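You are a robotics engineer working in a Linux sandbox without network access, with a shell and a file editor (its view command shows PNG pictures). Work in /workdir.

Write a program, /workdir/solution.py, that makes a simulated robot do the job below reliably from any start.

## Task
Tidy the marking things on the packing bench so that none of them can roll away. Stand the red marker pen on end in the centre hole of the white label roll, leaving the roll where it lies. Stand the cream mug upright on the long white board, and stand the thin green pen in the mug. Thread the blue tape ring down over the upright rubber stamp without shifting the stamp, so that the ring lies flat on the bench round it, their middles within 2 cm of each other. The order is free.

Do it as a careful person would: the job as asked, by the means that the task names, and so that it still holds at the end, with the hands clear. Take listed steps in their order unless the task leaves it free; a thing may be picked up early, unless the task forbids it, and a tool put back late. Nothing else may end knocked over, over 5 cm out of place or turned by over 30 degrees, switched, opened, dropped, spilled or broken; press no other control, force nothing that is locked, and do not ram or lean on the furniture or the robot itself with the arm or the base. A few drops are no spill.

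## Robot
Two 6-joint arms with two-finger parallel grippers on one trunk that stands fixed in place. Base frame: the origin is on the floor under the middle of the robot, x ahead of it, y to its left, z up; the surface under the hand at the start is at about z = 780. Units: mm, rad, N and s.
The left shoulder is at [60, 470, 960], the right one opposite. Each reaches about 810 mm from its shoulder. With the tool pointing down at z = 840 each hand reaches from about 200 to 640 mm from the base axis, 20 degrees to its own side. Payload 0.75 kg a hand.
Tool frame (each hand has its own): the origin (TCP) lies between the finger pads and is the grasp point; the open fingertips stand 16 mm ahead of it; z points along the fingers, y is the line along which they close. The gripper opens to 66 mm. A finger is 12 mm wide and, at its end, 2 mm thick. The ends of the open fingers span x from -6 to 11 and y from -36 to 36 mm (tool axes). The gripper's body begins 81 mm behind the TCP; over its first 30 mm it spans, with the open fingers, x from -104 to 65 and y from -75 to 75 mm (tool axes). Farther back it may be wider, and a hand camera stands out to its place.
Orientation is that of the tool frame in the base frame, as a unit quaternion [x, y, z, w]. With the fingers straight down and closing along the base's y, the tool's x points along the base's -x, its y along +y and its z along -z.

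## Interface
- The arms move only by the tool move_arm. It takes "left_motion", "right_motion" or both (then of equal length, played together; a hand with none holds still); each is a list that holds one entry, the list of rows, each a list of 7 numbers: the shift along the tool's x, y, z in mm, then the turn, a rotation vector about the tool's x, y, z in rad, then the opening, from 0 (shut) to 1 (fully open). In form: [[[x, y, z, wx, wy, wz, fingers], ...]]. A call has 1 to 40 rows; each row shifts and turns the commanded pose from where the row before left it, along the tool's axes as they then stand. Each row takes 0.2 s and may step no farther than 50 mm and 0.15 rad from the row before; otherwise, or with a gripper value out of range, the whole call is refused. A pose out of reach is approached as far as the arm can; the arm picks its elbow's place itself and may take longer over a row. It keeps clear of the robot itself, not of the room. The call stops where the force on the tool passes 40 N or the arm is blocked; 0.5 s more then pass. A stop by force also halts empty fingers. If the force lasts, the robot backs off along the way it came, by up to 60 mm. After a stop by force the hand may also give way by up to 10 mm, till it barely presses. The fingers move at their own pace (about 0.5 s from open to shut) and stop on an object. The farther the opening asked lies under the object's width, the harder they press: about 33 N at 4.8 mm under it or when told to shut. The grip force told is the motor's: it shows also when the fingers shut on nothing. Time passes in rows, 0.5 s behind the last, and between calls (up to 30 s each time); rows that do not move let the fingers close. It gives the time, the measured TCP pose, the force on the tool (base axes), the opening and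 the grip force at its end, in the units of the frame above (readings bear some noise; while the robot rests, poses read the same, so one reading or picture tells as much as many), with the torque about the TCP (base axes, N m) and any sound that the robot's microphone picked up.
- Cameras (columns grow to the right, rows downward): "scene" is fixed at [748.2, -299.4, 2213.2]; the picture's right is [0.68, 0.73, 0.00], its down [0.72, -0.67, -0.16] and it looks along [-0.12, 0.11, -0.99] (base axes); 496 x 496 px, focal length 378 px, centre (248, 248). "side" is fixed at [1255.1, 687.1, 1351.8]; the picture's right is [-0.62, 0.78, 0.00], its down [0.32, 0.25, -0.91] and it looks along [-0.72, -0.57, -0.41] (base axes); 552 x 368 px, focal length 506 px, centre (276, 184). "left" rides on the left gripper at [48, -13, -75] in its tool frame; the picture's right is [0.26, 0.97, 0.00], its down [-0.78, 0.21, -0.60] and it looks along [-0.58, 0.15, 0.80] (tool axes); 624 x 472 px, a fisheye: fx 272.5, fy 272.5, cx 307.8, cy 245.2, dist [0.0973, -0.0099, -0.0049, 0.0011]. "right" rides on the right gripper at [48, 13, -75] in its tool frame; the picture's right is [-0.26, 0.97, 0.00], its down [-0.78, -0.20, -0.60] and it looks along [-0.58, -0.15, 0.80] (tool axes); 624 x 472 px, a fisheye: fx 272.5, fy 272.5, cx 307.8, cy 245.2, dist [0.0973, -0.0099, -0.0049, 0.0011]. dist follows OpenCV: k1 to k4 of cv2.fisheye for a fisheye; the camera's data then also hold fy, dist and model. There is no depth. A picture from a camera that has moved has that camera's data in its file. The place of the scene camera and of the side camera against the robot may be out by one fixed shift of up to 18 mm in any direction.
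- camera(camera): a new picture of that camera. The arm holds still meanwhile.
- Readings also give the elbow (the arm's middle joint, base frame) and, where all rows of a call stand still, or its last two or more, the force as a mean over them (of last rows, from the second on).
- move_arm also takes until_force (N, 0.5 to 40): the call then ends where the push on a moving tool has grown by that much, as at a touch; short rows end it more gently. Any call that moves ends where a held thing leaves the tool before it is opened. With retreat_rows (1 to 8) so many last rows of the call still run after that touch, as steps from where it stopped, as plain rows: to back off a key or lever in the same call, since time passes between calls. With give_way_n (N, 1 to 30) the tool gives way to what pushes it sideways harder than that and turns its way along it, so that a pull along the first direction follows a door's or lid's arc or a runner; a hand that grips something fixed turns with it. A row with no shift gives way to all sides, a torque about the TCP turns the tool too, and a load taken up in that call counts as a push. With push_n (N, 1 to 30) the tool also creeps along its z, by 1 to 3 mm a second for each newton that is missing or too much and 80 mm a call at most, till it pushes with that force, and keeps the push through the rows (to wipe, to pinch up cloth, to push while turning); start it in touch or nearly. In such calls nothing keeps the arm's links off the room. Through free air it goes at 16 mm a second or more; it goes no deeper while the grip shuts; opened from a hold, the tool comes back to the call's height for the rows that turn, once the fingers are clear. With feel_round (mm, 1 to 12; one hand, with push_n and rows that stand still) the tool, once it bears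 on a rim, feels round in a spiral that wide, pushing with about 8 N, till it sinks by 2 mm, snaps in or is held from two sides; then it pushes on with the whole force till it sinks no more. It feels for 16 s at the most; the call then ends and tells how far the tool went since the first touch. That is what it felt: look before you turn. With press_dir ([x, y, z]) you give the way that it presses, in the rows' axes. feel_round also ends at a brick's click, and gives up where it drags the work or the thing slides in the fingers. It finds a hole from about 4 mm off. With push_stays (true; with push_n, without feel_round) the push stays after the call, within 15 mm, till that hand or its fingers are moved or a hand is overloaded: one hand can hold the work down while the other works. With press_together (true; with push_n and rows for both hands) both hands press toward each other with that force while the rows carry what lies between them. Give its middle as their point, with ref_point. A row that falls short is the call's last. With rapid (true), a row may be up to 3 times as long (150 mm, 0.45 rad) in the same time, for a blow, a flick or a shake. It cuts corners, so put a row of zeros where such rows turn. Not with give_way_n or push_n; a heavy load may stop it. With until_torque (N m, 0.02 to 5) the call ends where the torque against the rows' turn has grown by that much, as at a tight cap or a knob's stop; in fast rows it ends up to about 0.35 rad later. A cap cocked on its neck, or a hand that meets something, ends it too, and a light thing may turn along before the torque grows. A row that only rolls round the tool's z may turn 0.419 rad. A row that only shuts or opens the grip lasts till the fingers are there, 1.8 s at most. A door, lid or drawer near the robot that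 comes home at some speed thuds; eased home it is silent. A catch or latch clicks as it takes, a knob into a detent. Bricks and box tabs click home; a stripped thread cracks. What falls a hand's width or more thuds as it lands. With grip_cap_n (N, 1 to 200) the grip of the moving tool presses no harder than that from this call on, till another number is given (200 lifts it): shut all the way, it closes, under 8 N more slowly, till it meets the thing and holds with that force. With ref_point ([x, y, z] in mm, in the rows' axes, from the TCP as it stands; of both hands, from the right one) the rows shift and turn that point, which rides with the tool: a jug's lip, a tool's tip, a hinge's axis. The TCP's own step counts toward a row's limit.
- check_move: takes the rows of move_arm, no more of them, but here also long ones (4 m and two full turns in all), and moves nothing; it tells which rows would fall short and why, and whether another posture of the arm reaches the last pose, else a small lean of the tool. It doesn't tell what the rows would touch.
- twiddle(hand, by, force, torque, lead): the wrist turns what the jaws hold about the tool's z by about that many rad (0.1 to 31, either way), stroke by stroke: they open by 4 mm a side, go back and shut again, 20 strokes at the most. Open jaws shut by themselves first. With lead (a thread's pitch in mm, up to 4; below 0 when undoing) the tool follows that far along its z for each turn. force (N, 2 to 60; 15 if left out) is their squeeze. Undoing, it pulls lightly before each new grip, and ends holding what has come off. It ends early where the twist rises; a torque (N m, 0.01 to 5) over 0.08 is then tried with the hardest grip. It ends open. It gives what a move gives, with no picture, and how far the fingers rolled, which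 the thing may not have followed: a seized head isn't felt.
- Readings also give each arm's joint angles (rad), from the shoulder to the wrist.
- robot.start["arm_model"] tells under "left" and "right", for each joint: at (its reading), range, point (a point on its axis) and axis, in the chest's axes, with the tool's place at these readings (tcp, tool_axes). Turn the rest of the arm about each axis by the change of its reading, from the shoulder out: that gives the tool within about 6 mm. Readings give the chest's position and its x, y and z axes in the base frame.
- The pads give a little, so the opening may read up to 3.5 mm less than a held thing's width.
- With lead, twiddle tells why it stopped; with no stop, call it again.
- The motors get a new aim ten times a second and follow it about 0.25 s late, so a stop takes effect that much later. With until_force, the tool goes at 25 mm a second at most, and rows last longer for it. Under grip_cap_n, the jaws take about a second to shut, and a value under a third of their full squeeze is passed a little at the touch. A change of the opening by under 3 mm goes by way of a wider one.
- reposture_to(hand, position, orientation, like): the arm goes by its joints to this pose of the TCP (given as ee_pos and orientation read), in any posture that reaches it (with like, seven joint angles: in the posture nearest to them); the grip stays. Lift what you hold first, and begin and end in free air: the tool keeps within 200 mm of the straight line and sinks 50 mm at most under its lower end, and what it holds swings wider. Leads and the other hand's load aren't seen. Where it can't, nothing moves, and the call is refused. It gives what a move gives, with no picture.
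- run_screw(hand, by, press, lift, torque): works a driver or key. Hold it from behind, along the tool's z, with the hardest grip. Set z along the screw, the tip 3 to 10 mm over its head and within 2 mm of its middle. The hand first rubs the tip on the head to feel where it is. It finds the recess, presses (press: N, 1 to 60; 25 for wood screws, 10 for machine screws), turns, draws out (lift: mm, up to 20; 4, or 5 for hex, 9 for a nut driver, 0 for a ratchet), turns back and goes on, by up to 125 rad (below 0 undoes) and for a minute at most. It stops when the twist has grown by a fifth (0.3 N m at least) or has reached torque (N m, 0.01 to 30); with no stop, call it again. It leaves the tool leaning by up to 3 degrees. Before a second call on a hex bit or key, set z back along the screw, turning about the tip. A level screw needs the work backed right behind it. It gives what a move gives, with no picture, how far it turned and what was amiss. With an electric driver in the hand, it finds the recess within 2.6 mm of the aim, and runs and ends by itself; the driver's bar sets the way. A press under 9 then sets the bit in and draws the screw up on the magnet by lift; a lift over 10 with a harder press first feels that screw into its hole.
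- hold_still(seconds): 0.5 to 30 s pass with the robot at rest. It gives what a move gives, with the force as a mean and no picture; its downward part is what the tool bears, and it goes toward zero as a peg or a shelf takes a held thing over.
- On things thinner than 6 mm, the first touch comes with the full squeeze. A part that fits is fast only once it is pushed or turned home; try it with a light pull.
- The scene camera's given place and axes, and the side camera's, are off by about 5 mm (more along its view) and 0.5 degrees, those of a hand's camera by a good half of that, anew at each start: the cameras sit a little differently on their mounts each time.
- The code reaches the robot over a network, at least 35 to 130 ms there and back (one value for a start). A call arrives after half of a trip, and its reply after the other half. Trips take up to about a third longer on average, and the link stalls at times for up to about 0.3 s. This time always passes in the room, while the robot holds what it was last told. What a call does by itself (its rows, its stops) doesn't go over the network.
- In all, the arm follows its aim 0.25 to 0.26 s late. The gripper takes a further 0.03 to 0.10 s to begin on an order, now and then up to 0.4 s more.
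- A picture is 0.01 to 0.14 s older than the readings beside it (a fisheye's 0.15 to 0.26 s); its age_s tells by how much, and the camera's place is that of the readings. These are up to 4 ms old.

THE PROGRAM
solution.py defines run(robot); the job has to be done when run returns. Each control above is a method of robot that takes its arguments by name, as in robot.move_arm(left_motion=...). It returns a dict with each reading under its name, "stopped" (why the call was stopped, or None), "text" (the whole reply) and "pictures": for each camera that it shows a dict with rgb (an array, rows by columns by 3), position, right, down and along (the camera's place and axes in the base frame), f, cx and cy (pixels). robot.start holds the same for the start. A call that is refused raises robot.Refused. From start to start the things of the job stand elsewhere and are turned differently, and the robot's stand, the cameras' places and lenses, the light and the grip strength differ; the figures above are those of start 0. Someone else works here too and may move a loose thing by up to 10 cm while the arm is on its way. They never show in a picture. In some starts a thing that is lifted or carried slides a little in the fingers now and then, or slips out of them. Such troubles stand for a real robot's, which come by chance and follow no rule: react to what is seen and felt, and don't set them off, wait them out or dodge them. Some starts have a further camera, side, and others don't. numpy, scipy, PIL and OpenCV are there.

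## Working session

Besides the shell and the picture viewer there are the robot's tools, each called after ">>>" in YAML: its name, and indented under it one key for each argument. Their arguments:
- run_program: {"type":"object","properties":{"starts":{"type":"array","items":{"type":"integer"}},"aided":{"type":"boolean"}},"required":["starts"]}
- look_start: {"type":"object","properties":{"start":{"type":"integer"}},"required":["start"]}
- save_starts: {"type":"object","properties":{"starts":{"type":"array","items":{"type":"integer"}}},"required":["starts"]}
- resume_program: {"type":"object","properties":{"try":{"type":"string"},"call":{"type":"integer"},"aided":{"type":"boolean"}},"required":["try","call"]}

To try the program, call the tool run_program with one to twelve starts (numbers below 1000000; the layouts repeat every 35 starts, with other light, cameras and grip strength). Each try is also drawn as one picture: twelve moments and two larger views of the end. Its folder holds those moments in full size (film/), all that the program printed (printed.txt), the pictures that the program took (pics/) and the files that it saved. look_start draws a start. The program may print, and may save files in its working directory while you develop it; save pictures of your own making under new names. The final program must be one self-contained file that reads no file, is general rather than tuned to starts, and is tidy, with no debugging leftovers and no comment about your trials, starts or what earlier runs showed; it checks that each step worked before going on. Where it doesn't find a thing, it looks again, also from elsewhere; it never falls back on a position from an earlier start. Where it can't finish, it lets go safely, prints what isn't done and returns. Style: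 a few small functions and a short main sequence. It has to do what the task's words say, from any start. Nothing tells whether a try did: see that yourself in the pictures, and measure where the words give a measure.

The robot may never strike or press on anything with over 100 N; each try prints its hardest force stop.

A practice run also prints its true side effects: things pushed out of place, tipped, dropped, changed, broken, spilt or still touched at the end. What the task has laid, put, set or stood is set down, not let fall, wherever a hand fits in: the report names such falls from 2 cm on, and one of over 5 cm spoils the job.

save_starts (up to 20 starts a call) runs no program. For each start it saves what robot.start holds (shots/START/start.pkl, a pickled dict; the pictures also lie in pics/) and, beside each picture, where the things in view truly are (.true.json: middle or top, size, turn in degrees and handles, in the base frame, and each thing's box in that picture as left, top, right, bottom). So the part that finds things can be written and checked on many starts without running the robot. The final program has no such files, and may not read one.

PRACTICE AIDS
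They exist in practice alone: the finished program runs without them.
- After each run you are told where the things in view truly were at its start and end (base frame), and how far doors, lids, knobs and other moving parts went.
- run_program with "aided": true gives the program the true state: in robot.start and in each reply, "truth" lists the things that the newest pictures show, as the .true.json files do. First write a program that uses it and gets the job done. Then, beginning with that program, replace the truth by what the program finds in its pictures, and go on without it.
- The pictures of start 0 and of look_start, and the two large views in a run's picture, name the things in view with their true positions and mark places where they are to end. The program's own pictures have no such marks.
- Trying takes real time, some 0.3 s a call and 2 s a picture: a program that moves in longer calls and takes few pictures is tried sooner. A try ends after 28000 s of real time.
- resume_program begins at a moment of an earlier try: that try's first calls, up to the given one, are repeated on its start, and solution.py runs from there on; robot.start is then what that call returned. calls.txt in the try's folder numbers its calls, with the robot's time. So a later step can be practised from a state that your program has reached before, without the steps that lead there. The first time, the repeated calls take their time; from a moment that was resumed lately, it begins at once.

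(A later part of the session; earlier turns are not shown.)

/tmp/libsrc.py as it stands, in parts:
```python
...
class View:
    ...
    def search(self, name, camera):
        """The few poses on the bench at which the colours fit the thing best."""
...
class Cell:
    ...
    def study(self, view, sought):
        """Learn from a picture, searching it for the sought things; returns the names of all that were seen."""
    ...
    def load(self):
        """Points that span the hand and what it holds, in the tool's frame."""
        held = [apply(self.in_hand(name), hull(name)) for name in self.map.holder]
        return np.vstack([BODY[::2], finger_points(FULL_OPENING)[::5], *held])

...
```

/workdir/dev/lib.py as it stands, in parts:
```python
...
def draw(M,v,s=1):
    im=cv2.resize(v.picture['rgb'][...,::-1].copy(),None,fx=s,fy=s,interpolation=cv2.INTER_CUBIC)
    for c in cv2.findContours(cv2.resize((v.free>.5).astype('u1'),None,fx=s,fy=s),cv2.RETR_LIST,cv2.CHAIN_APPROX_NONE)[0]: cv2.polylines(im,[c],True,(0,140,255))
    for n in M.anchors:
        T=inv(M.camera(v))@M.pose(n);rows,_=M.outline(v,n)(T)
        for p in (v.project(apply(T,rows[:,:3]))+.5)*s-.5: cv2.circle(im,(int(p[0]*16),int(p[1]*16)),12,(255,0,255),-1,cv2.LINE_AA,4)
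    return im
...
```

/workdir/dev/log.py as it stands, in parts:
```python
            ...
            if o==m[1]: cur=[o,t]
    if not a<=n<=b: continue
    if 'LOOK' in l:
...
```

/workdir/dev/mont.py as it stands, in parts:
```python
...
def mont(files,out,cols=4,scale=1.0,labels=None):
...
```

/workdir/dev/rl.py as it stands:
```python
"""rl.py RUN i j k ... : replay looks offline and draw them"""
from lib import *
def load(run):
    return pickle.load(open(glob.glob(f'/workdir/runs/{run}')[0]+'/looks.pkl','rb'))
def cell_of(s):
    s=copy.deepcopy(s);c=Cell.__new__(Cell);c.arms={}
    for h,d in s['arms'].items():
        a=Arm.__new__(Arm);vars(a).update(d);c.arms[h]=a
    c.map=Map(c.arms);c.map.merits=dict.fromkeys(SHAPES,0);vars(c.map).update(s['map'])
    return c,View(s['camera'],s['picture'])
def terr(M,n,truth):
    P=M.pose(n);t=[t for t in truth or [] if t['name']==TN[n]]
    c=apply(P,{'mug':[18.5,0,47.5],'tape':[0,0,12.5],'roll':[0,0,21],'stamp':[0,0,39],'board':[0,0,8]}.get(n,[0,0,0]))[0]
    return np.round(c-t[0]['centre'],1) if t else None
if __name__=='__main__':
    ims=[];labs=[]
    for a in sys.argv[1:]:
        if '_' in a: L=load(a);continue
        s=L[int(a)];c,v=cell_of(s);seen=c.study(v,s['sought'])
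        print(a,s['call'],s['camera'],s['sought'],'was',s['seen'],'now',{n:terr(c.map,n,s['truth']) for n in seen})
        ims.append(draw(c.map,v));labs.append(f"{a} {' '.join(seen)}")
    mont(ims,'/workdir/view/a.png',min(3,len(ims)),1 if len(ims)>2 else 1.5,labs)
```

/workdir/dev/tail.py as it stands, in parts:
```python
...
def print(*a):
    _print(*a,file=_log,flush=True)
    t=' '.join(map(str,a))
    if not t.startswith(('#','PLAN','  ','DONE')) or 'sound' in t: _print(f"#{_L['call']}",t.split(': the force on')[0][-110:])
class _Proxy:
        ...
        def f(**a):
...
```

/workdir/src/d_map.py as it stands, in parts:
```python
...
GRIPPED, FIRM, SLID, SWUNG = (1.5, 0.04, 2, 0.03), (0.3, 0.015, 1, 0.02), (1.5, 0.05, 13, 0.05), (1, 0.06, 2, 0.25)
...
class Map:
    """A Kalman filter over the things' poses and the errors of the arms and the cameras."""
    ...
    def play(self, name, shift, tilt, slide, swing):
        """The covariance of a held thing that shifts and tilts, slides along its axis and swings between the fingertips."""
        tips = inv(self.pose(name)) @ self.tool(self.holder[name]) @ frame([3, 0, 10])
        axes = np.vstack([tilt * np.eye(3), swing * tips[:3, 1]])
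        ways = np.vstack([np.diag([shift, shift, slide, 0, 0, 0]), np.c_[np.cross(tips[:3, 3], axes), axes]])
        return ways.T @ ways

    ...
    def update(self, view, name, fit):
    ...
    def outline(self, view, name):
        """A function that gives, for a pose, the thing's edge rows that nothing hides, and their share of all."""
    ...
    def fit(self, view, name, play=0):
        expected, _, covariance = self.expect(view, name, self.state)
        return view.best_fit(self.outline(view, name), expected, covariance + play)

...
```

```bash
cd /workdir/dev; python3 log.py 027_start70 8 22 | cut -c1-170; echo; python3 log.py 027_start73 8 20 | cut -c1-170; echo; python3 log.py 027_start9 50 125 | grep -v "settle" | cut -c1-170
```

```text
#8 l pick/approach/move p[446,404,876] F[4,-2,6] w=36.0  miss [0.4 -0.7 -0.4]
#9 LOOK6 left [] f1.0 mug q0.91 [-1. -0.3 0.8] tilt 0/0 
#10 l pick/lift/grip p[446,405,875] F[3,-4,7] w=5.8 
#11 l pick/lift/rise/move p[444,406,898] F[0,-1,-12] w=3.5  miss [0.1 1.4 -4.4]
#12 LOOK7 left [] f0.77 mug* q0.78 [4.1 -0.7 17.] tilt 4/5 
PLAN left board 1.68 lean -37 [-0.45 0.38 1.75 0.61 1.35 -2.23] grip [-3. 32. 93.] -> [624. 108. 889.] -35 [-0.65 0.89 0.85 0.33 0.87 -0.59] 0.0s
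#13 l place/lower/travel p[522,308,901] F[16,-8,-3] w=0.0 stopped in row 11 (left hand): the held thing left the tool; the commanded pose is now the measured one 
While trying to stand the mug on the board: the left arm stopped in row 11 (left hand): the held thing left the tool; the commanded pose is now the measured one
#14 l empty_hand/let_go/grip p[520,311,899] F[18,-10,-2] w=28.1 
#15 l empty_hand/let_go/rise/move p[516,315,957] F[-1,0,-9] w=28.1  miss [-3.1 2.8 6.1]
DONE? mug False
#16 l prepare/prepare/insp/travel p[512,316,1058] F[-1,-1,-10] w=28.1 
#17 LOOK8 left ['mug'] f0.93 mug q1.0 [9.3 -5.6 0.6] tilt 0/0
#18 l prepare/prepare/insp/travel p[467,404,1057] F[19,-3,7] w=28.1 
#19 LOOK9 left ['mug'] f0.98 mug q0.92 [-2.1 -0.2 0.8] tilt 0/0 
PLAN left board 2.44 lean -35 [-0.52 0.47 1.69 0.56 1.33 -2.27] grip [-6. 35. 90.] -> [621. 112. 887.] -35 [-0.64 0.86 0.92 0.34 0.83 -0.6] 2.2s
PLAN none right board 0.0s
#20 l pick/approach/travel p[449,337,952] F[-2,3,3] w=36.0 
#21 LOOK10 left [] f1.0 mug q0.78 [-2.6 0.4 0.7] tilt 0/0 
#22 l pick/approach/settle/move p[453,365,910] F[2,-3,5] w=36.0  miss [0.1 -2.9 1.1]

#8 l pick/approach/move p[353,383,944] F[0,0,-8] w=35.9  miss [0.3 -0.5 0.7]
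#9 l prepare/prepare/insp/travel p[340,352,1057] F[2,0,-9] w=35.9 
#10 LOOK6 left ['mug'] f0.8 mug q0.9 [7.5 -3.9 0.6] tilt 0/0|board q0.98 [8.9 -2.9 -1.1] tilt 0/1
#11 l prepare/prepare/insp/travel p[309,419,1058] F[11,-4,4] w=35.9 
#12 LOOK7 left ['mug'] f0.8 mug q0.93 [7.1 -4.5 0.7] tilt 0/0|board q0.99 [8.4 -2.9 -1.1] tilt 0/1
PLAN left board 0.77 lean -20 [0.13 0.06 2.23 -0.28 1.11 2.49] grip [-6. -35. 88.] -> [578. 220. 884.] -20 [-0.37 0.68 1.17 -0.28 1.05 0.88] 0.5s
PLAN none right board 0.0s
#13 l pick/approach/travel p[325,469,954] F[2,1,6] w=35.9 
#14 LOOK8 left [] f0.78 mug q0.97 [6.6 -4.1 0.7] tilt 0/0|board q1.0 [8.2 -2.5 -1.1] tilt 0/1 
#15 l pick/approach/settle/move p[318,454,908] F[2,1,6] w=35.9  miss [1.3 -0.8 0.9]
#16 LOOK9 left [] f0.63 mug q1.0 [5.9 -3.6 0.8] tilt 0/0|board q0.96 [7.8 -2.1 -1.1] tilt 0/1 
#17 l pick/approach/settle/move p[318,456,908] F[12,1,-2] w=35.9  miss [1.7 -0.4 1.2]
#18 l pick/approach/move p[314,456,874] F[2,-1,6] w=35.9  miss [-2.1 0.4 -0.4]
#19 LOOK10 left [] f0.67 mug q0.98 [5.7 -3.5 0.8] tilt 0/0|board q0.92 [7.7 -2.1 -1.1] tilt 0/1 
#20 l pick/lift/grip p[314,456,874] F[0,1,7] w=5.2 

#50 LOOK23 right [] f1.0 tape q1.0 [7.2 0. 0.6] tilt 0/0|stamp q1.0 [6.3 0.8 -0.] tilt 0/0
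#52 LOOK24 right [] f1.0 stamp q1.0 [6.2 0.7 -0.] tilt 0/0
#53 r pick/approach/move p[307,-267,871] F[2,0,-10] w=30.0  miss [1. -1. -1.6]
#54 r prepare/prepare/insp/travel p[305,-231,985] F[2,0,-9] w=30.0 
#55 LOOK25 right ['tape'] f1.0 MISSED ['tape']
#56 LOOK26 right ['tape'] f1.0 tape q0.99 [7. 0.9 0.6] tilt 0/0
#57 LOOK27 scene ['tape'] fNone tape q0.98 [7.5 1.1 0.6] tilt 0/0|stamp q0.91 [6.2 1.1 -0.] tilt 0/0
#58 r prepare/prepare/insp/travel p[292,-283,985] F[10,10,0] w=30.0 
#59 LOOK28 right ['tape'] f1.0 tape q0.99 [7.4 0.9 0.6] tilt 0/0|stamp q1.0 [6.1 1. -0.] tilt 0/0
PLAN none left stamp 0.0s
PLAN right stamp 1.42 lean 5 [0.62 0.19 2.33 -0.07 0.7 -0.47] grip [0. 3. 21.] -> [420. -157. 801.] 5 [0.74 0.67 1.45 -0.07 1.08 -0.8] 2.4s
#60 r pick/approach/travel p[284,-314,890] F[0,1,7] w=30.0 
#61 LOOK29 right [] f0.98 tape q0.99 [7.1 0.8 0.6] tilt 0/0|stamp q0.98 [6.1 1.3 -0.1] tilt 0/0
#63 LOOK30 right [] f0.77 tape q1.0 [7.1 0.9 0.6] tilt 0/0|stamp q0.95 [6.1 1.3 -0.1] tilt 0/0 
#64 r pick/approach/move p[284,-318,802] F[1,1,7] w=30.0  miss [0.7 0.8 0.2]
#65 LOOK31 right [] fNone tape q1.0 [6.7 0.9 0.6] tilt 0/0|stamp q0.83 [5.9 1. -0.1] tilt 0/0 
#66 r pick/lift/grip p[284,-318,802] F[-2,-1,1] w=52.9 
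#67 r pick/lift/rise/move p[283,-318,827] F[0,1,-12] w=52.9  miss [-1. -1.2 -3.8]
#68 LOOK32 right [] f0.88 tape* q1.0 [6.1 1.2 0.2] tilt 0/0|stamp q0.97 [5.8 1. -0.1] tilt 0/0
PLAN right stamp 1.06 lean 6 [0.62 0.11 2.31 -0.04 0.82 -0.47] grip [-0. 3. 21.] -> [419. -157. 801.] 5 [0.74 0.67 1.45 -0.07 1.08 -0.8] 0.1s
#69 r place/lower/travel p[413,-161,904] F[-14,-14,-2] w=53.2 
#70 LOOK33 right [] f0.9 tape* q1.0 [5.3 0.5 0.3] tilt 0/0|stamp q0.97 [5.6 1. -0.2] tilt 0/0
#71 r place/lower/move p[415,-158,895] F[-4,-4,4] w=53.5  miss [0.9 0.2 2.7]
#72 LOOK34 right [] f0.9 tape* q1.0 [4.7 0.8 0.1] tilt 0/0|stamp q0.98 [5.2 0.6 -0.2] tilt 0/0
#74 r place/lower/move p[414,-158,832] F[2,2,5] w=53.7  miss [0.1 1.4 2.9]
#75 LOOK35 right [] f0.67 tape* q1.0 [4.9 0.8 -0.2] tilt 1/1|stamp q0.98 [5.4 0.6 -0.1] tilt 0/0
#77 r place/lower/move p[414,-159,812] F[2,2,5] w=53.7  miss [-0. 0.6 1.]
#78 LOOK36 right [] fNone tape* q1.0 [5.8 0.8 -0.6] tilt 0/0|stamp q0.99 [5.2 0.5 -0.2] tilt 0/0
#79 r place/lower/move p[413,-159,804] F[1,2,10] w=54.5  miss [-0.7 0.8 3.1]
#80 LOOK37 right [] fNone tape* q1.0 [5.1 0.7 0.] tilt 1/1|stamp q0.88 [5.1 0.5 -0.2] tilt 0/0
#81 r place/let_go/grip p[413,-160,799] F[-2,-2,5] w=50.2 
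#82 r place/let_go/rise/move p[413,-162,895] F[1,0,-9] w=46.2  miss [0.6 -1.8 -4.9]
#83 r insp/travel p[398,-220,981] F[15,9,2] w=46.2 
#84 LOOK38 right [] f1.0 tape q1.0 [4. 0.2 0.7] tilt 0/0|stamp q0.94 [4.5 0.4 -0.2] tilt 0/0
DONE? tape True
#85 r prepare/prepare/insp/travel p[292,63,966] F[-9,-23,-5] w=46.2 
#86 LOOK39 right ['marker'] f0.88 roll q0.85 [3.6 0.5 -0.3] tilt 0/0|marker q0.85 [5. 0.6 -0.2] tilt 90/0 
PLAN none left roll 0.1s
PLAN none right roll 0.0s
PLAN left roll 1.78 lean 10 [-1.16 0.58 1.65 -0.1 0.75 -2.66] grip [-8. 0. 22.] -> [407. 98. 869.] -80 [-1.22 0.82 1.55 1.45 1.44 -2.37] 0.4s
PLAN right roll 1.74 lean 10 [1.23 0.87 1.09 -0.06 1.35 -0.32] grip [-8. 0. 11.] -> [414. 93. 858.] -80 [0.8 0.95 1.31 2.01 0.86 -2.36] 0.1s
PLAN left roll 1.5 lean 10 [-1.23 0.86 1.12 0.14 1.28 0.82] grip [-8. 0. 11.] -> [417. 107. 858.] -80 [-0.4 0.87 1.5 -1.42 1.47 2.37] 0.6s
PLAN right roll 2.64 lean -20 [1.18 0.54 1.77 -0.1 0.49 0.21] grip [-9. -0. 18.] -> [415. 92. 866.] 70 [0.77 0.96 1.13 1.52 0.89 1.18] 0.5s
PLAN left roll 2.55 lean -20 [-1.13 0.56 1.72 0.06 0.51 -0.13] grip [-9. -0. 18.] -> [417. 109. 866.] 70 [-0.41 0.73 1.61 -1.36 1.29 -0.84] 0.9s
PLAN right roll 1.74 lean 10 [1.18 0.89 1.06 -0.14 1.31 -0.87] grip [-8. 0. 11.] -> [414. 93. 858.] -80 [0.8 0.95 1.31 2.01 0.86 -2.36] 0.3s
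PLAN left roll 2.3 lean 10 [-1.07 0.94 0.96 -0.09 1.4 -0.52] grip [-8. 0. 11.] -> [417. 107. 858.] -80 [-0.4 0.87 1.5 -1.42 1.47 2.37] 0.7s
PLAN right roll 0.69 lean 20 [0.96 0.81 1.24 0.38 1.15 1.31] grip [-7. 0. 13.] -> [415. 94. 860.] -70 [0.77 0.98 1.12 1.53 0.89 -1.97] 0.0s
PLAN left roll 2.04 lean 10 [-1. 0.92 0.99 -0.15 1.33 -0.96] grip [-8. 0. 11.] -> [417. 107. 858.] -80 [-0.4 0.87 1.5 -1.42 1.47 2.37] 0.8s
PLAN right roll 2.06 lean 10 [1. 0.92 0.99 0.15 1.33 0.96] grip [-8. 0. 11.] -> [414. 93. 858.] -80 [0.8 0.95 1.31 2.01 0.86 -2.36] 0.3s
PLAN left roll 2.81 lean 5 [-1.1 0.92 0.98 0.04 1.31 0.46] grip [-8. 0. 9.] -> [417. 107. 857.] -85 [-0.39 0.92 1.48 -1.48 1.54 2.4] 1.1s
PLAN right roll 1.18 lean 20 [0.99 0.64 1.59 0.32 0.65 2.33] grip [-7. 0. 13.] -> [407. 98. 860.] -70 [1.24 0.94 1.19 -1.6 0.82 2.02] 0.1s
PLAN left roll 3.8 lean 0 [-1.03 0.96 0.91 -0. 1.27 0.01] grip [-7. 0. 19.] -> [417. 107. 866.] -90 [-0.39 0.94 1.47 -1.54 1.6 2.41] 0.5s
PLAN right roll 0.84 lean 20 [0.89 0.77 1.32 0.4 0.96 1.72] grip [-7. 0. 13.] -> [407. 98. 860.] -70 [1.24 0.94 1.19 -1.6 0.82 2.02] 0.0s
PLAN left roll 2.89 lean 5 [-1.24 0.91 1. 0.03 1.31 0.32] grip [-8. 0. 9.] -> [417. 107. 857.] -85 [-0.39 0.92 1.48 -1.48 1.54 2.4] 0.9s
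PLAN right roll 1.82 lean 10 [1.13 0.51 1.78 0.12 0.69 2.62] grip [-8. 0. 22.] -> [407. 97. 869.] -80 [1.24 0.94 1.3 -1.96 0.87 2.31] 0.1s
PLAN left roll 0.47 lean 25 [-1.16 0.79 1.31 0.51 0.92 1.7] grip [-7. 0. 14.] -> [417. 106. 861.] -65 [-0.43 0.79 1.44 -1.17 1.38 2.21] 0.0s
PLAN right roll 0.49 lean 25 [1.16 0.79 1.31 -0.51 0.92 -1.7] grip [-7. 0. 14.] -> [415. 94. 861.] -65 [0.78 0.96 1.09 1.39 0.86 -1.84] 0.0s
PLAN left roll 1.24 lean 10 [-1.17 0.8 1.22 0.07 1.28 0.37] grip [-8. 0. 11.] -> [417. 107. 858.] -80 [-0.4 0.87 1.5 -1.42 1.47 2.37] 0.0s
PLAN right roll 1.71 lean 15 [1.13 0.67 1.49 0.16 0.74 2.6] grip [-7. 0. 12.] -> [407. 97. 859.] -75 [1.23 0.93 1.29 -1.86 0.8 2.23] 0.1s
PLAN left roll 0.89 lean 15 [-1.08 0.74 1.37 -0.28 0.92 -1.97] grip [-7. 0. 12.] -> [407. 97. 859.] -75 [-1.21 0.85 1.46 1.33 1.45 -2.31] 0.0s
PLAN right roll 1.29 lean 10 [1.13 0.82 1.2 0.01 1.3 0.08] grip [-8. 0. 11.] -> [414. 93. 858.] -80 [0.8 0.95 1.31 2.01 0.86 -2.36] 0.0s
PLAN left roll 1.25 lean 10 [-1.13 0.82 1.2 -0.01 1.3 -0.08] grip [-8. 0. 11.] -> [417. 107. 858.] -80 [-0.4 0.87 1.5 -1.42 1.47 2.37] 0.0s
PLAN right roll 0.57 lean 30 [0.99 0.71 1.52 0.68 0.79 1.58] grip [-6. 0. 15.] -> [408. 98. 862.] -60 [1.22 0.91 1.12 -1.28 0.76 1.71] 0.0s
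PLAN left roll 1.26 lean 15 [-1.02 0.89 1.07 -0.28 1.2 -1.44] grip [-7. 0. 12.] -> [407. 97. 859.] -75 [-1.21 0.85 1.46 1.33 1.45 -2.31] 0.0s
PLAN right roll 1.31 lean 10 [1.04 0.83 1.16 0.09 1.3 0.49] grip [-8. 0. 11.] -> [414. 93. 858.] -80 [0.8 0.95 1.31 2.01 0.86 -2.36] 0.0s
PLAN left roll 1.99 lean 10 [-1.22 0.92 1. 0.18 1.26 1.34] grip [-8. 0. 11.] -> [417. 107. 858.] -80 [-0.4 0.87 1.5 -1.42 1.47 2.37] 0.5s
PLAN right roll 1.27 lean 10 [1.14 0.6 1.61 -0.14 0.79 -2.43] grip [-8. 0. 11.] -> [414. 93. 858.] -80 [0.8 0.95 1.31 2.01 0.86 -2.36] 0.1s
PLAN left roll 2.63 lean -20 [-1.1 0.5 1.85 0.04 0.45 -0.08] grip [-9. -0. 18.] -> [416. 109. 866.] 70 [-0.42 0.69 1.7 -1.44 1.21 -0.8] 1.1s
PLAN right roll 3.39 lean 5 [1.18 0.96 0.91 -0.07 1.32 -0.9] grip [-8. 0. 9.] -> [414. 93. 857.] -85 [0.78 1.03 1.22 1.98 0.99 -2.34] 0.4s
PLAN left roll 1.28 lean 10 [-1.04 0.83 1.16 -0.09 1.3 -0.49] grip [-8. 0. 11.] -> [417. 107. 858.] -80 [-0.4 0.87 1.5 -1.42 1.47 2.37] 0.1s
PLAN right roll 1.0 lean 25 [0.96 0.92 1.06 0.46 1.24 1.32] grip [-7. 0. 14.] -> [415. 94. 861.] -65 [0.78 0.96 1.09 1.39 0.86 -1.84] 0.0s
PLAN left roll 0.9 lean 15 [-0.97 0.63 1.58 -0.32 0.84 -1.82] grip [-7. 0. 12.] -> [407. 97. 859.] -75 [-1.21 0.85 1.46 1.33 1.45 -2.31] 0.0s
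PLAN right roll 4.33 lean -5 [1.14 0.89 1.05 -0.01 1.12 0.1] grip [-8. 0. 18.] -> [406. 97. 865.] -95 [1.24 1.07 1.26 -2.21 1.11 2.51] 0.2s
PLAN left roll 1.13 lean -30 [-1.29 0.82 1.27 0.61 0.99 -1.62] grip [-9. -0. 10.] -> [419. 108. 857.] 60 [-0.45 0.81 1.35 -1.05 1.41 -0.98] 0.1s
PLAN right roll 1.13 lean -30 [1.25 0.66 1.6 -0.69 0.84 1.71] grip [-9. -0. 10.] -> [414. 91. 857.] 60 [0.81 0.9 1.16 1.31 0.74 1.4] 0.1s
PLAN left roll 1.22 lean 10 [-1.09 0.63 1.56 0.13 0.81 2.49] grip [-8. 0. 11.] -> [417. 107. 858.] -80 [-0.4 0.87 1.5 -1.42 1.47 2.37] 0.2s
PLAN right roll 2.58 lean 10 [1.18 0.96 0.92 -0.18 1.29 -1.39] grip [-8. 0. 11.] -> [414. 93. 858.] -80 [0.8 0.95 1.31 2.01 0.86 -2.36] 0.2s
PLAN left roll 0.89 lean 20 [-0.95 0.57 1.71 -0.36 0.6 -2.25] grip [-7. 0. 13.] -> [407. 98. 860.] -70 [-1.2 0.81 1.47 1.26 1.39 -2.27] 0.0s
PLAN right roll 4.95 lean -5 [1.1 0.93 0.96 0.04 1.17 -0.49] grip [-8. 0. 18.] -> [406. 97. 865.] -95 [1.24 1.07 1.26 -2.21 1.11 2.51] 0.4s
PLAN left roll 0.38 lean 30 [-1.06 0.89 1.14 0.58 0.92 1.77] grip [-6. 0. 15.] -> [417. 106. 862.] -60 [-0.45 0.8 1.35 -1.05 1.41 2.15] 0.0s
PLAN right roll 0.42 lean 30 [1.06 0.89 1.14 -0.58 0.92 -1.77] grip [-6. 0. 15.] -> [414. 94. 862.] -60 [0.82 0.9 1.15 1.3 0.74 -1.72] 0.0s
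PLAN left roll 3.26 lean 15 [-0.95 1.02 0.82 -0.27 1.34 -1.41] grip [-7. 0. 12.] -> [407. 97. 859.] -75 [-1.21 0.85 1.46 1.33 1.45 -2.31] 0.1s
PLAN right roll 2.23 lean 5 [0.98 0.87 1.09 0.04 1.26 0.44] grip [-8. 0. 9.] -> [414. 93. 857.] -85 [0.78 1.03 1.22 1.98 0.99 -2.34] 0.3s
PLAN left roll 1.51 lean -25 [-0.99 0.53 1.81 -0.06 0.36 0.11] grip [-9. -0. 20.] -> [416. 109. 867.] 65 [-0.43 0.65 1.69 -1.36 1.15 -0.87] 0.5s
PLAN right roll 6.11 lean -5 [1.06 0.99 0.84 0.08 1.26 -1.06] grip [-8. 0. 18.] -> [406. 97. 865.] -95 [1.24 1.07 1.26 -2.21 1.11 2.51] 0.4s
PLAN left roll 0.89 lean 15 [-0.97 0.74 1.36 -0.29 0.94 -1.85] grip [-7. 0. 12.] -> [407. 97. 859.] -75 [-1.21 0.85 1.46 1.33 1.45 -2.31] 0.0s
PLAN right roll 3.01 lean 5 [1.07 0.93 0.96 0. 1.34 0.02] grip [-8. 0. 9.] -> [414. 93. 857.] -85 [0.78 1.03 1.22 1.98 0.99 -2.34] 0.2s
PLAN left roll 2.11 lean 10 [-1.14 0.93 0.97 0.15 1.34 0.91] grip [-8. 0. 11.] -> [417. 107. 858.] -80 [-0.4 0.87 1.5 -1.42 1.47 2.37] 1.0s
PLAN right roll 1.93 lean -25 [1.08 0.56 1.75 -0.04 0.39 0.06] grip [-9. -0. 20.] -> [415. 91. 867.] 65 [0.78 0.94 1.1 1.38 0.86 1.31] 0.3s
PLAN none left roll 0.0s
PLAN right roll 0.71 lean 20 [1.04 0.63 1.59 -0.29 0.63 -2.41] grip [-7. 0. 13.] -> [415. 94. 860.] -70 [0.77 0.98 1.12 1.53 0.89 -1.97] 0.0s
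PLAN left roll 1.2 lean 10 [-1.15 0.72 1.39 0.08 1.19 0.39] grip [-8. 0. 11.] -> [417. 107. 858.] -80 [-0.4 0.87 1.5 -1.42 1.47 2.37] 0.0s
PLAN right roll 1.76 lean 15 [1.16 0.75 1.33 0.14 0.82 2.64] grip [-7. 0. 12.] -> [407. 97. 859.] -75 [1.23 0.93 1.29 -1.86 0.8 2.23] 0.2s
PLAN none left roll 0.0s
PLAN right roll 0.59 lean 25 [1. 0.75 1.4 -0.33 0.63 -2.43] grip [-7. 0. 14.] -> [415. 94. 861.] -65 [0.78 0.96 1.09 1.39 0.86 -1.84] 0.0s
PLAN left roll 0.53 lean 25 [-1.05 0.79 1.32 -0.5 0.87 -1.8] grip [-7. 0. 14.] -> [408. 97. 861.] -65 [-1.18 0.81 1.39 1.14 1.42 -2.2] 0.0s
PLAN right roll 0.88 lean 20 [1.1 0.87 1.14 0.02 1.49 0.05] grip [-7. 0. 13.] -> [415. 94. 860.] -70 [0.77 0.98 1.12 1.53 0.89 -1.97] 0.0s
PLAN none left roll 0.0s
PLAN none right roll 0.3s
PLAN none left roll 1.0s
PLAN none right roll 0.0s
PLAN none left roll 1.3s
PLAN right roll 2.71 lean -20 [1.06 0.44 1.96 -0.01 0.39 0.03] grip [-9. -0. 18.] -> [415. 92. 866.] 70 [0.77 0.96 1.13 1.52 0.89 1.18] 0.5s
PLAN left roll 0.93 lean 15 [-1.06 0.84 1.18 -0. 1.39 -0.01] grip [-7. 0. 12.] -> [417. 107. 859.] -75 [-0.41 0.87 1.42 -1.3 1.49 2.29] 0.0s
PLAN right roll 0.54 lean 30 [0.98 0.82 1.29 0.62 0.89 1.67] grip [-6. 0. 15.] -> [408. 98. 862.] -60 [1.22 0.91 1.12 -1.28 0.76 1.71] 0.0s
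PLAN left roll 2.02 lean 15 [-0.96 0.88 1.1 0.14 0.94 2.64] grip [-7. 0. -3.] -> [417. 107. 844.] -75 [-0.41 0.91 1.41 -1.3 1.48 2.32] 0.1s
PLAN none right roll 0.0s
PLAN left roll 0.61 lean 25 [-1.04 0.8 1.3 0.34 0.69 2.4] grip [-7. 0. 25.] -> [417. 106. 872.] -65 [-0.43 0.77 1.44 -1.17 1.39 2.19] 0.0s
PLAN right roll 1.18 lean 25 [1.07 0.95 0.99 -0.46 1.24 -1.39] grip [-7. 0. 14.] -> [415. 94. 861.] -65 [0.78 0.96 1.09 1.39 0.86 -1.84] 0.0s
PLAN left roll 0.92 lean 15 [-0.94 0.56 1.7 -0.34 0.8 -1.76] grip [-7. 0. 12.] -> [407. 97. 859.] -75 [-1.21 0.85 1.46 1.33 1.45 -2.31] 0.0s
PLAN none right roll 0.1s
PLAN none left roll 0.0s
PLAN right roll 1.3 lean 10 [1.06 0.56 1.69 -0.13 0.74 -2.51] grip [-8. 0. 11.] -> [414. 93. 858.] -80 [0.8 0.95 1.31 2.01 0.86 -2.36] 0.1s
PLAN left roll 0.94 lean 15 [-1.08 0.85 1.15 0.13 1.38 0.46] grip [-7. 0. 12.] -> [417. 107. 859.] -75 [-0.41 0.87 1.42 -1.3 1.49 2.29] 0.2s
PLAN right roll 0.76 lean 25 [1.04 0.75 1.39 0.36 0.65 2.36] grip [-7. 0. 14.] -> [407. 98. 861.] -65 [1.23 0.92 1.16 -1.45 0.78 1.88] 0.0s
PLAN none left roll 0.3s
PLAN none right roll 0.2s
PLAN left roll 1.22 lean 10 [-1.14 0.7 1.42 0.16 1.13 0.88] grip [-8. 0. 11.] -> [417. 107. 858.] -80 [-0.4 0.87 1.5 -1.42 1.47 2.37] 0.3s
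PLAN right roll 2.42 lean -20 [1.18 0.71 1.44 -0.08 0.65 0.19] grip [-9. -0. 18.] -> [415. 92. 866.] 70 [0.77 0.96 1.13 1.52 0.89 1.18] 0.2s
PLAN none left roll 1.0s
PLAN right roll 2.67 lean 5 [0.89 0.85 1.13 0.09 1.18 1.38] grip [-8. 0. 20.] -> [414. 93. 868.] -85 [0.8 0.97 1.32 2.09 0.93 -2.42] 0.6s
PLAN left roll 0.49 lean 25 [-1.07 0.79 1.32 0.35 0.69 2.36] grip [-7. 0. 14.] -> [417. 106. 861.] -65 [-0.43 0.79 1.44 -1.17 1.38 2.21] 0.0s
PLAN right roll 0.65 lean 30 [1.14 0.92 1.08 -0.55 1.25 -1.27] grip [-6. 0. 15.] -> [414. 94. 862.] -60 [0.82 0.9 1.15 1.3 0.74 -1.72] 0.0s
PLAN left roll 1.4 lean 10 [-1.22 0.83 1.17 0.13 1.01 2.38] grip [-8. 0. 22.] -> [417. 107. 869.] -80 [-0.4 0.85 1.51 -1.42 1.48 2.35] 0.0s
PLAN right roll 1.25 lean 10 [1.16 0.64 1.54 -0.21 0.99 -1.35] grip [-8. 0. 11.] -> [414. 93. 858.] -80 [0.8 0.95 1.31 2.01 0.86 -2.36] 0.1s
PLAN left roll 0.59 lean 20 [-1.1 0.78 1.3 0.27 0.78 2.4] grip [-7. 0. 13.] -> [417. 107. 860.] -70 [-0.42 0.83 1.43 -1.24 1.43 2.25] 0.0s
PLAN right roll 0.6 lean 20 [1.12 0.85 1.17 -0.38 1.17 -1.34] grip [-7. 0. 13.] -> [415. 94. 860.] -70 [0.77 0.98 1.12 1.53 0.89 -1.97] 0.0s
PLAN left roll 4.19 lean 0 [-0.95 0.9 1.03 0. 1.21 -0.43] grip [-7. 0. 19.] -> [417. 107. 866.] -90 [-0.39 0.94 1.47 -1.54 1.6 2.41] 1.2s
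PLAN none right roll 0.0s
PLAN left roll 1.18 lean 10 [-1.12 0.64 1.54 0.08 1.12 0.41] grip [-8. 0. 11.] -> [417. 107. 858.] -80 [-0.4 0.87 1.5 -1.42 1.47 2.37] 0.0s
PLAN right roll 1.9 lean 15 [1.17 0.81 1.22 0.13 0.87 2.67] grip [-7. 0. 23.] -> [407. 98. 870.] -75 [1.25 0.95 1.21 -1.72 0.87 2.12] 0.2s
PLAN left roll 0.45 lean 30 [-1.05 0.86 1.21 -0.59 0.88 -1.76] grip [-6. 0. 15.] -> [409. 97. 862.] -60 [-1.16 0.82 1.3 1.02 1.45 -2.15] 0.0s
PLAN right roll 0.68 lean 20 [1.07 0.78 1.31 0.01 1.4 0.02] grip [-7. 0. 13.] -> [415. 94. 860.] -70 [0.77 0.98 1.12 1.53 0.89 -1.97] 0.0s
PLAN left roll 1.7 lean 10 [-1.19 0.88 1.07 -0.03 1.36 -0.14] grip [-8. 0. 11.] -> [417. 107. 858.] -80 [-0.4 0.87 1.5 -1.42 1.47 2.37] 0.1s
PLAN right roll 0.63 lean 30 [1. 0.61 1.71 0.75 0.71 1.5] grip [-6. 0. 15.] -> [414. 94. 862.] -60 [0.82 0.9 1.15 1.3 0.74 -1.72] 0.0s
PLAN none left roll 0.7s
PLAN right roll 2.8 lean -20 [1.02 0.38 2.07 0.03 0.34 -0.05] grip [-9. -0. 18.] -> [415. 92. 866.] 70 [0.77 0.96 1.13 1.52 0.89 1.18] 0.5s
PLAN left roll 1.19 lean 10 [-1.11 0.63 1.57 0.17 1.05 0.89] grip [-8. 0. 11.] -> [417. 107. 858.] -80 [-0.4 0.87 1.5 -1.42 1.47 2.37] 0.4s
PLAN right roll 2.38 lean -20 [1.2 0.79 1.27 -0.08 0.73 0.21] grip [-9. -0. 18.] -> [415. 92. 866.] 70 [0.77 0.96 1.13 1.52 0.89 1.18] 0.1s
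PLAN left None 6.02 lean 30 [-0.7 0.44 2.05 -0.96 0.46 -1.48] grip [-6. 0. -20.] -> [315. 80. 795.] 30 [-0.85 0.49 1.95 -0.88 0.44 -1.66] 0.1s
PLAN none right None 0.0s
#87 r pick/approach/use/park/travel p[268,-558,1040] F[11,-3,4] w=46.2 
#88 l pick/approach/travel p[333,161,874] F[-4,5,4] w=41.0 
#89 LOOK40 left [] f0.63 roll q0.72 [3.6 0.4 -0.2] tilt 0/0|marker q0.96 [4.9 0.8 -0.4] tilt 90/0 
#91 LOOK41 left [] f0.65 roll q0.95 [3.6 0.4 -0.2] tilt 0/0|marker q0.98 [4.9 0.9 -0.5] tilt 90/0 
#93 l pick/approach/move p[339,134,796] F[0,3,12] w=41.0  miss [0.7 0.1 1.4]
#94 LOOK42 left [] fNone roll q1.0 [3.8 0.2 -0.1] tilt 0/0|marker q0.99 [5.1 0.9 -0.5] tilt 90/0 
#95 l pick/lift/grip p[338,134,796] F[2,0,9] w=15.7 
#96 l pick/lift/rise/move p[337,135,821] F[-1,1,-10] w=15.7  miss [-0.9 1. -2.3]
#97 LOOK43 left [] fNone roll q0.99 [3.8 0.2 -0.2] tilt 0/0|marker* q0.99 [5. 1.6 -1.1] tilt 90/1 
PLAN left None 3.96 lean 30 [-0.71 0.37 2.04 -0.84 0.52 -1.68] grip [-7. 0. -18.] -> [315. 78. 796.] 29 [-0.86 0.49 1.94 -0.84 0.44 -1.7] 0.0s
#98 l place/lower/travel p[312,79,915] F[2,-1,-10] w=15.7 
#99 LOOK44 left [] f0.78 roll q0.81 [3.8 0.2 -0.2] tilt 0/0|marker* q0.99 [5.2 2. -1.4] tilt 90/1 
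#100 l place/lower/move p[310,79,820] F[2,-2,5] w=15.7  miss [-1.7 0.1 -0.3]
#101 LOOK45 left [] fNone roll q0.99 [3.8 0.2 -0.2] tilt 0/0|marker* q0.99 [5.6 1.6 -0.8] tilt 90/2 
#102 l place/lower/move p[311,77,795] F[0,0,11] w=15.7  miss [0.1 -1.6 3.3]
#103 LOOK46 left [] fNone marker* q0.99 [4.8 1. -0.9] tilt 89/1 
#104 l place/let_go/grip p[316,78,795] F[-1,1,5] w=39.2 
#105 l place/let_go/rise/move p[318,78,892] F[0,-1,-8] w=39.7  miss [0.8 -0.4 -2.8]
DONE? marker False
#106 l prepare/prepare/insp/travel p[324,97,974] F[-8,10,-4] w=39.7 
#107 LOOK47 left ['marker'] f0.9 roll q0.88 [3.8 0.4 -0.2] tilt 0/0|marker q0.96 [5.8 0.7 1.6] tilt 85/0 
PLAN left roll 0.79 lean 10 [-1.07 0.8 1.23 0.09 1.28 0.47] grip [-7. 0. 12.] -> [417. 107. 859.] -75 [-0.41 0.87 1.42 -1.3 1.48 2.29] 0.0s
PLAN right roll 0.71 lean 25 [1.03 0.74 1.41 0.37 0.64 2.34] grip [-6. 0. 15.] -> [408. 98. 862.] -60 [1.22 0.91 1.13 -1.28 0.76 1.71] 0.0s
#108 l pick/approach/use/park/travel p[267,557,1040] F[11,4,3] w=39.7 
#109 r pick/approach/travel p[302,27,885] F[-7,-15,2] w=41.0 
#110 LOOK48 right [] f0.97 roll q0.91 [3.9 0.4 -0.2] tilt 0/0|marker q0.97 [5.7 0.6 2.1] tilt 86/0 
#112 LOOK49 right [] f1.0 roll q0.98 [3.8 0.2 -0.2] tilt 0/0|marker q0.99 [5.7 0.6 1.7] tilt 86/0 
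#113 r pick/approach/move p[312,40,800] F[2,3,6] w=41.0  miss [0.3 -1.1 -0.]
#114 LOOK50 right [] f1.0 marker q0.99 [5.7 0.6 1.5] tilt 87/0 
#115 r pick/lift/grip p[313,39,799] F[-7,-9,4] w=15.7 
#116 r pick/lift/rise/move p[314,40,826] F[1,2,-10] w=15.7  miss [1.4 0.5 -1.6]
#117 LOOK51 right [] f0.78 roll q0.98 [3.8 0.2 -0.2] tilt 0/0|marker* q1.0 [5.3 1.1 1.] tilt 88/2 
PLAN right roll 0.52 lean 27 [1.02 0.68 1.43 0.4 0.67 2.35] grip [-7. -0. 16.] -> [408. 98. 863.] -61 [1.22 0.91 1.14 -1.32 0.76 1.76] 0.0s
#118 r place/lower/travel p[408,93,927] F[0,3,5] w=15.7 
#119 LOOK52 right [] f0.63 marker* q0.98 [2.2 1.8 0.1] tilt 0/87
#120 r lower/confirm_target/insp/travel p[311,38,964] F[6,19,-3] w=15.7 
#121 LOOK53 right ['roll'] f0.83 roll q0.87 [3.8 0.2 -0.2] tilt 0/0|marker* q0.92 [2.2 0.7 0.1] tilt 20/67
#122 r place/lower/travel p[409,93,928] F[-8,-19,2] w=15.7 
#123 r place/lower/move p[410,93,914] F[0,3,5] w=15.7  miss [1.2 -1.1 0.1]
#124 LOOK54 right [] f0.63 roll q0.91 [3.8 0.2 -0.2] tilt 0/0|marker* q0.97 [1.9 1.7 -0.2] tilt 1/88
```

```bash
cd /workdir/dev; sed -i 's/    if not a<=n<=b: continue/    if not a<=n<=b or (l.startswith("PLAN") and len(out)>2 and all(x.startswith("PLAN") for x in out[-2:]) and "None" not in l): continue/' log.py
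cat > t_mugslide.py <<'E'
import glob,re,pickle,sys
for d in sorted(glob.glob('/workdir/runs/'+sys.argv[1]+'*')):
    L=open(d+'/log.txt').read().split('\n');looks=None;o=[]
    for i,l in enumerate(L):
        if l.startswith('PLAN') and ' board ' in l and 'none' not in l: plan=l
        if l.startswith('PLAN') and 'none' not in l: cur=l.split()[2]
        if re.search(r'pick/(lift/)?grip',l) and cur=='board':
            w0=re.search(r'w=(\S+) gf=(\S+)',l);r=[x for x in L[i+1:i+6] if 'rise' in x];lk=[x for x in L[i+1:i+8] if 'LOOK' in x]
            if not r or not lk: continue
            w1=re.search(r'w=(\S+) gf=(\S+)',r[-1]);looks=looks or pickle.load(open(d+'/looks.pkl','rb'));s=looks[int(re.search(r'LOOK(\d+)',lk[0])[1])]
            t=[t for t in s['truth'] or [] if t['name']=='mug'];z=lambda x:float(re.search(r'p=\[[^,]*,[^,]*,([^\]]*)',x)[1])
            o.append(f"lean {re.search(r'lean (-?[0-9]+)',plan)[1]} {re.search(r'grip (.[^]]*.)',plan)[1]} w {w0[1]}>{w1[1]} gf {w0[2]}>{w1[2]} slide {z(r[-1])-z(l)-(t[0]['centre'][2]-827.3):.0f} tilt {t[0].get('tilt')}" if t else 'x')
    print(d.split('/')[-1],' || '.join(o))
E
python3 t_mugslide.py '02[1-7]'
```

```text
021_start12 lean -25 [-6. 35. 89.] w 5.2>5.3 gf 32.6>32.8 slide -1 tilt 1
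021_start13 lean -30 [-36.   0.  89.] w 5.9>5.9 gf 24.0>24.2 slide 1 tilt 2
021_start37 lean -30 [-36.   0.  89.] w 6.2>6.2 gf 24.2>23.6 slide 0 tilt 2
021_start6 lean -35 [-18. -31.  90.] w 5.4>5.4 gf 32.2>32.2 slide -0 tilt 1
021_start8 lean -30 [-34.  12.  89.] w 4.3>4.3 gf 32.6>33.4 slide -0 tilt 2
021_start9 lean -35 [-34. -12.  90.] w 6.2>6.2 gf 28.1>27.8 slide -0 tilt 1 || lean -35 [-34.  12.  90.] w 6.8>4.6 gf 28.7>28.2 slide 24 tilt 7
022_start15 lean -30 [ 6. 35. 89.] w 6.1>6.1 gf 30.8>30.9 slide 1 tilt 1
022_start16 lean -30 [  6. -35.  89.] w 6.2>6.0 gf 22.9>22.6 slide 1 tilt 2
022_start18 lean -35 [-28.  23.  90.] w 5.0>5.0 gf 32.8>32.4 slide -1 tilt 0
022_start35 lean -30 [-6. 35. 89.] w 5.7>5.7 gf 32.0>32.1 slide 0 tilt 1
022_start36 
022_start38 lean -15 [-18. -31.  88.] w 3.7>3.7 gf 28.4>28.2 slide -1 tilt 1
022_start39 lean -30 [ 6. 35. 89.] w 5.5>5.5 gf 33.1>32.7 slide 1 tilt 2
022_start40 lean -35 [ 18. -31.  91.] w 5.5>5.5 gf 31.1>30.7 slide 0 tilt 1
024_start36 lean -30 [-34. -12.  89.] w 5.8>5.8 gf 25.3>24.6 slide 1 tilt 2
024_start41 lean -35 [-18. -31.  90.] w 5.1>3.9 gf 32.7>32.5 slide 10 tilt 2
024_start42 lean -30 [18. 31. 89.] w 4.8>4.6 gf 33.4>33.0 slide -1 tilt 1
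024_start43 lean -35 [-36.   0.  90.] w 6.2>6.2 gf 32.9>33.0 slide 1 tilt 2
024_start44 lean -35 [-34. -12.  90.] w 6.2>6.0 gf 21.1>21.5 slide 0 tilt 2 || lean -47 [-36.   0.  94.] w 7.7>6.2 gf 21.0>20.9 slide -12 tilt 9
024_start45 lean -30 [ 18. -31.  89.] w 5.6>5.4 gf 32.6>33.2 slide 0 tilt 2
024_start46 lean -30 [-28. -23.  89.] w 4.7>3.5 gf 24.5>25.5 slide 23 tilt 4 || lean -30 [-34.  12.  89.] w 5.3>5.3 gf 25.0>25.3 slide -0 tilt 1
024_start47 lean -20 [-6. 35. 88.] w 5.2>5.2 gf 33.7>33.2 slide 0 tilt 2
024_start48 lean -30 [-36.   0.  89.] w 6.0>6.0 gf 33.0>32.7 slide 2 tilt 3
024_start49 lean -30 [ 18. -31.  89.] w 5.9>3.6 gf 25.9>26.5 slide 19 tilt 5
025_start44 
026_start44 lean -35 [-34. -12.  90.] w 6.0>6.0 gf 21.1>21.6 slide 1 tilt 1
026_start50 lean -30 [ 6. 35. 89.] w 5.5>5.5 gf 33.0>32.5 slide 1 tilt 2
026_start51 lean -30 [  6. -35.  89.] w 5.6>5.3 gf 32.9>32.9 slide 0 tilt 2
026_start52 lean -30 [-34. -12.  89.] w 5.9>5.9 gf 33.2>33.1 slide 1 tilt 2
026_start53 lean -35 [-34.  12.  90.] w 5.9>5.7 gf 32.6>32.9 slide 1 tilt 2
026_start54 lean -35 [ -6. -35.  91.] w 6.1>6.0 gf 33.2>32.5 slide 1 tilt 2
026_start72 lean -35 [-36.   0.  90.] w 6.3>6.3 gf 20.0>20.2 slide 1 tilt 2 || lean -30 [18. 31. 89.] w 4.8>4.8 gf 20.0>19.9 slide -0 tilt 0
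026_start79 lean -35 [-34.  12.  90.] w 6.5>6.3 gf 26.4>26.1 slide 1 tilt 2
027_start46 lean -30 [-28. -23.  89.] w 5.3>5.2 gf 24.5>24.6 slide 1 tilt 0
027_start49 lean -30 [-34.  12.  89.] w 5.6>5.3 gf 26.7>26.5 slide 0 tilt 3
027_start50 lean -30 [ 6. 35. 89.] w 6.0>6.0 gf 32.8>33.1 slide 1 tilt 1
027_start70 lean -35 [-6. 35. 90.] w 5.8>3.5 gf 33.1>33.6 slide 20 tilt 5 || lean -35 [-6. 35. 90.] w 5.8>5.8 gf 32.8>33.4 slide 0 tilt 1
027_start71 lean -30 [-34.  12.  89.] w 4.4>4.4 gf 33.0>33.1 slide -2 tilt 3
027_start73 lean -20 [ -6. -35.  88.] w 5.2>5.2 gf 33.2>33.4 slide -1 tilt 1
027_start74 lean -30 [ 6. 35. 89.] w 6.2>6.2 gf 28.2>28.3 slide 1 tilt 2
027_start75 lean -35 [ 18. -31.  91.] w 6.2>6.2 gf 23.0>23.1 slide -1 tilt 3
027_start76 lean -35 [-18. -31.  90.] w 5.4>5.4 gf 21.6>22.6 slide -1 tilt 1
027_start9 lean -35 [-34. -12.  90.] w 5.9>5.9 gf 28.1>27.8 slide 0 tilt 1
```

```bash
cd /workdir/dev; cat > t_hyp.py <<'E'
from rl import *
ims=[];labs=[]
for a in sys.argv[1:]:
    if '_' in a: L=load(a);continue
    s=L[int(a)];n=list(s['map']['holder'])[0];h=s['camera']
    for nm,e in (('FIRM',FIRM),('SLID',SLID),('SWUNG',SWUNG)):
        c,v=cell_of(s);M=c.map;ob=Map.observe;Map.observe=lambda M,v,k,so:k!=n and ob(M,v,k,so);c.study(v,[]);Map.observe=ob
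        M.covariance[np.ix_(M.index[n],M.index[n])]+=M.play(n,*e);f=M.fit(v,n)
        if f.information is not None: M.update(v,n,f)
        print(a,nm,round(f.quality,2),round(f.surprise,1),len(M.outline(v,n)(f.pose)[0]),terr(M,n,s['truth']))
        ims.append(draw(M,v));labs.append(f'{a} {nm}')
mont(ims,'/workdir/view/a.png',3,1,labs)
E
timeout 200 python3 t_hyp.py 027_start70 7 024_start41 6
```

```text
7 FIRM 0.78 1.6 50 [ 4.1 -0.7 17. ]
7 SLID 0.8 1.9 55 [ 2.7 -0.3  0.3]
7 SWUNG 0.74 1.1 49 [ 4.2 -0.4 20.7]Traceback (most recent call last):
  File "/workdir/dev/t_hyp.py", line 5, in <module>
    s=L[int(a)];n=list(s['map']['holder'])[0];h=s['camera']
                  ~~~~~~~~~~~~~~~~~~~~~~~~^^^
IndexError: list index out of range
```

View /workdir/view/a.png

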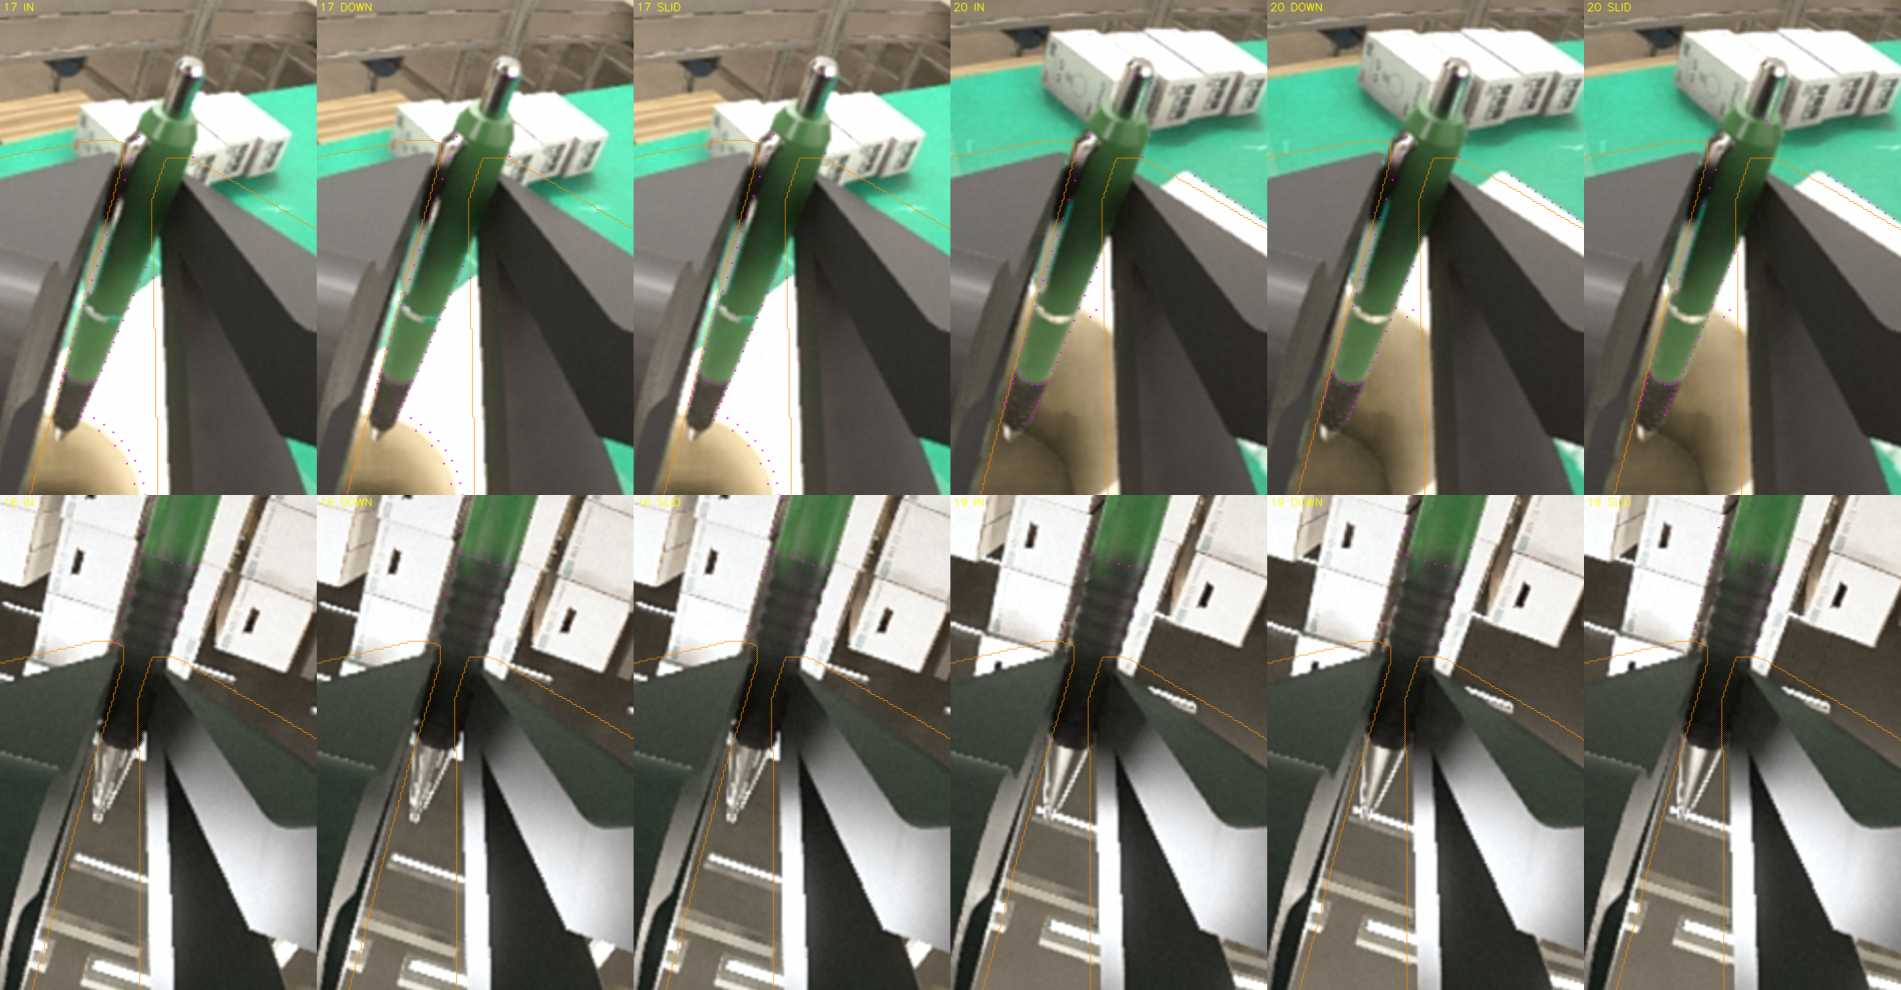

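```bash
cd /workdir/dev; timeout 200 python3 t_hyp.py 027_start70 7
```

```text
7 FIRM 0.78 1.6 50 [ 4.1 -0.7 17. ]
7 SLID 0.8 1.9 55 [ 2.7 -0.3  0.3]
7 SWUNG 0.74 1.1 49 [ 4.2 -0.4 20.7]
```

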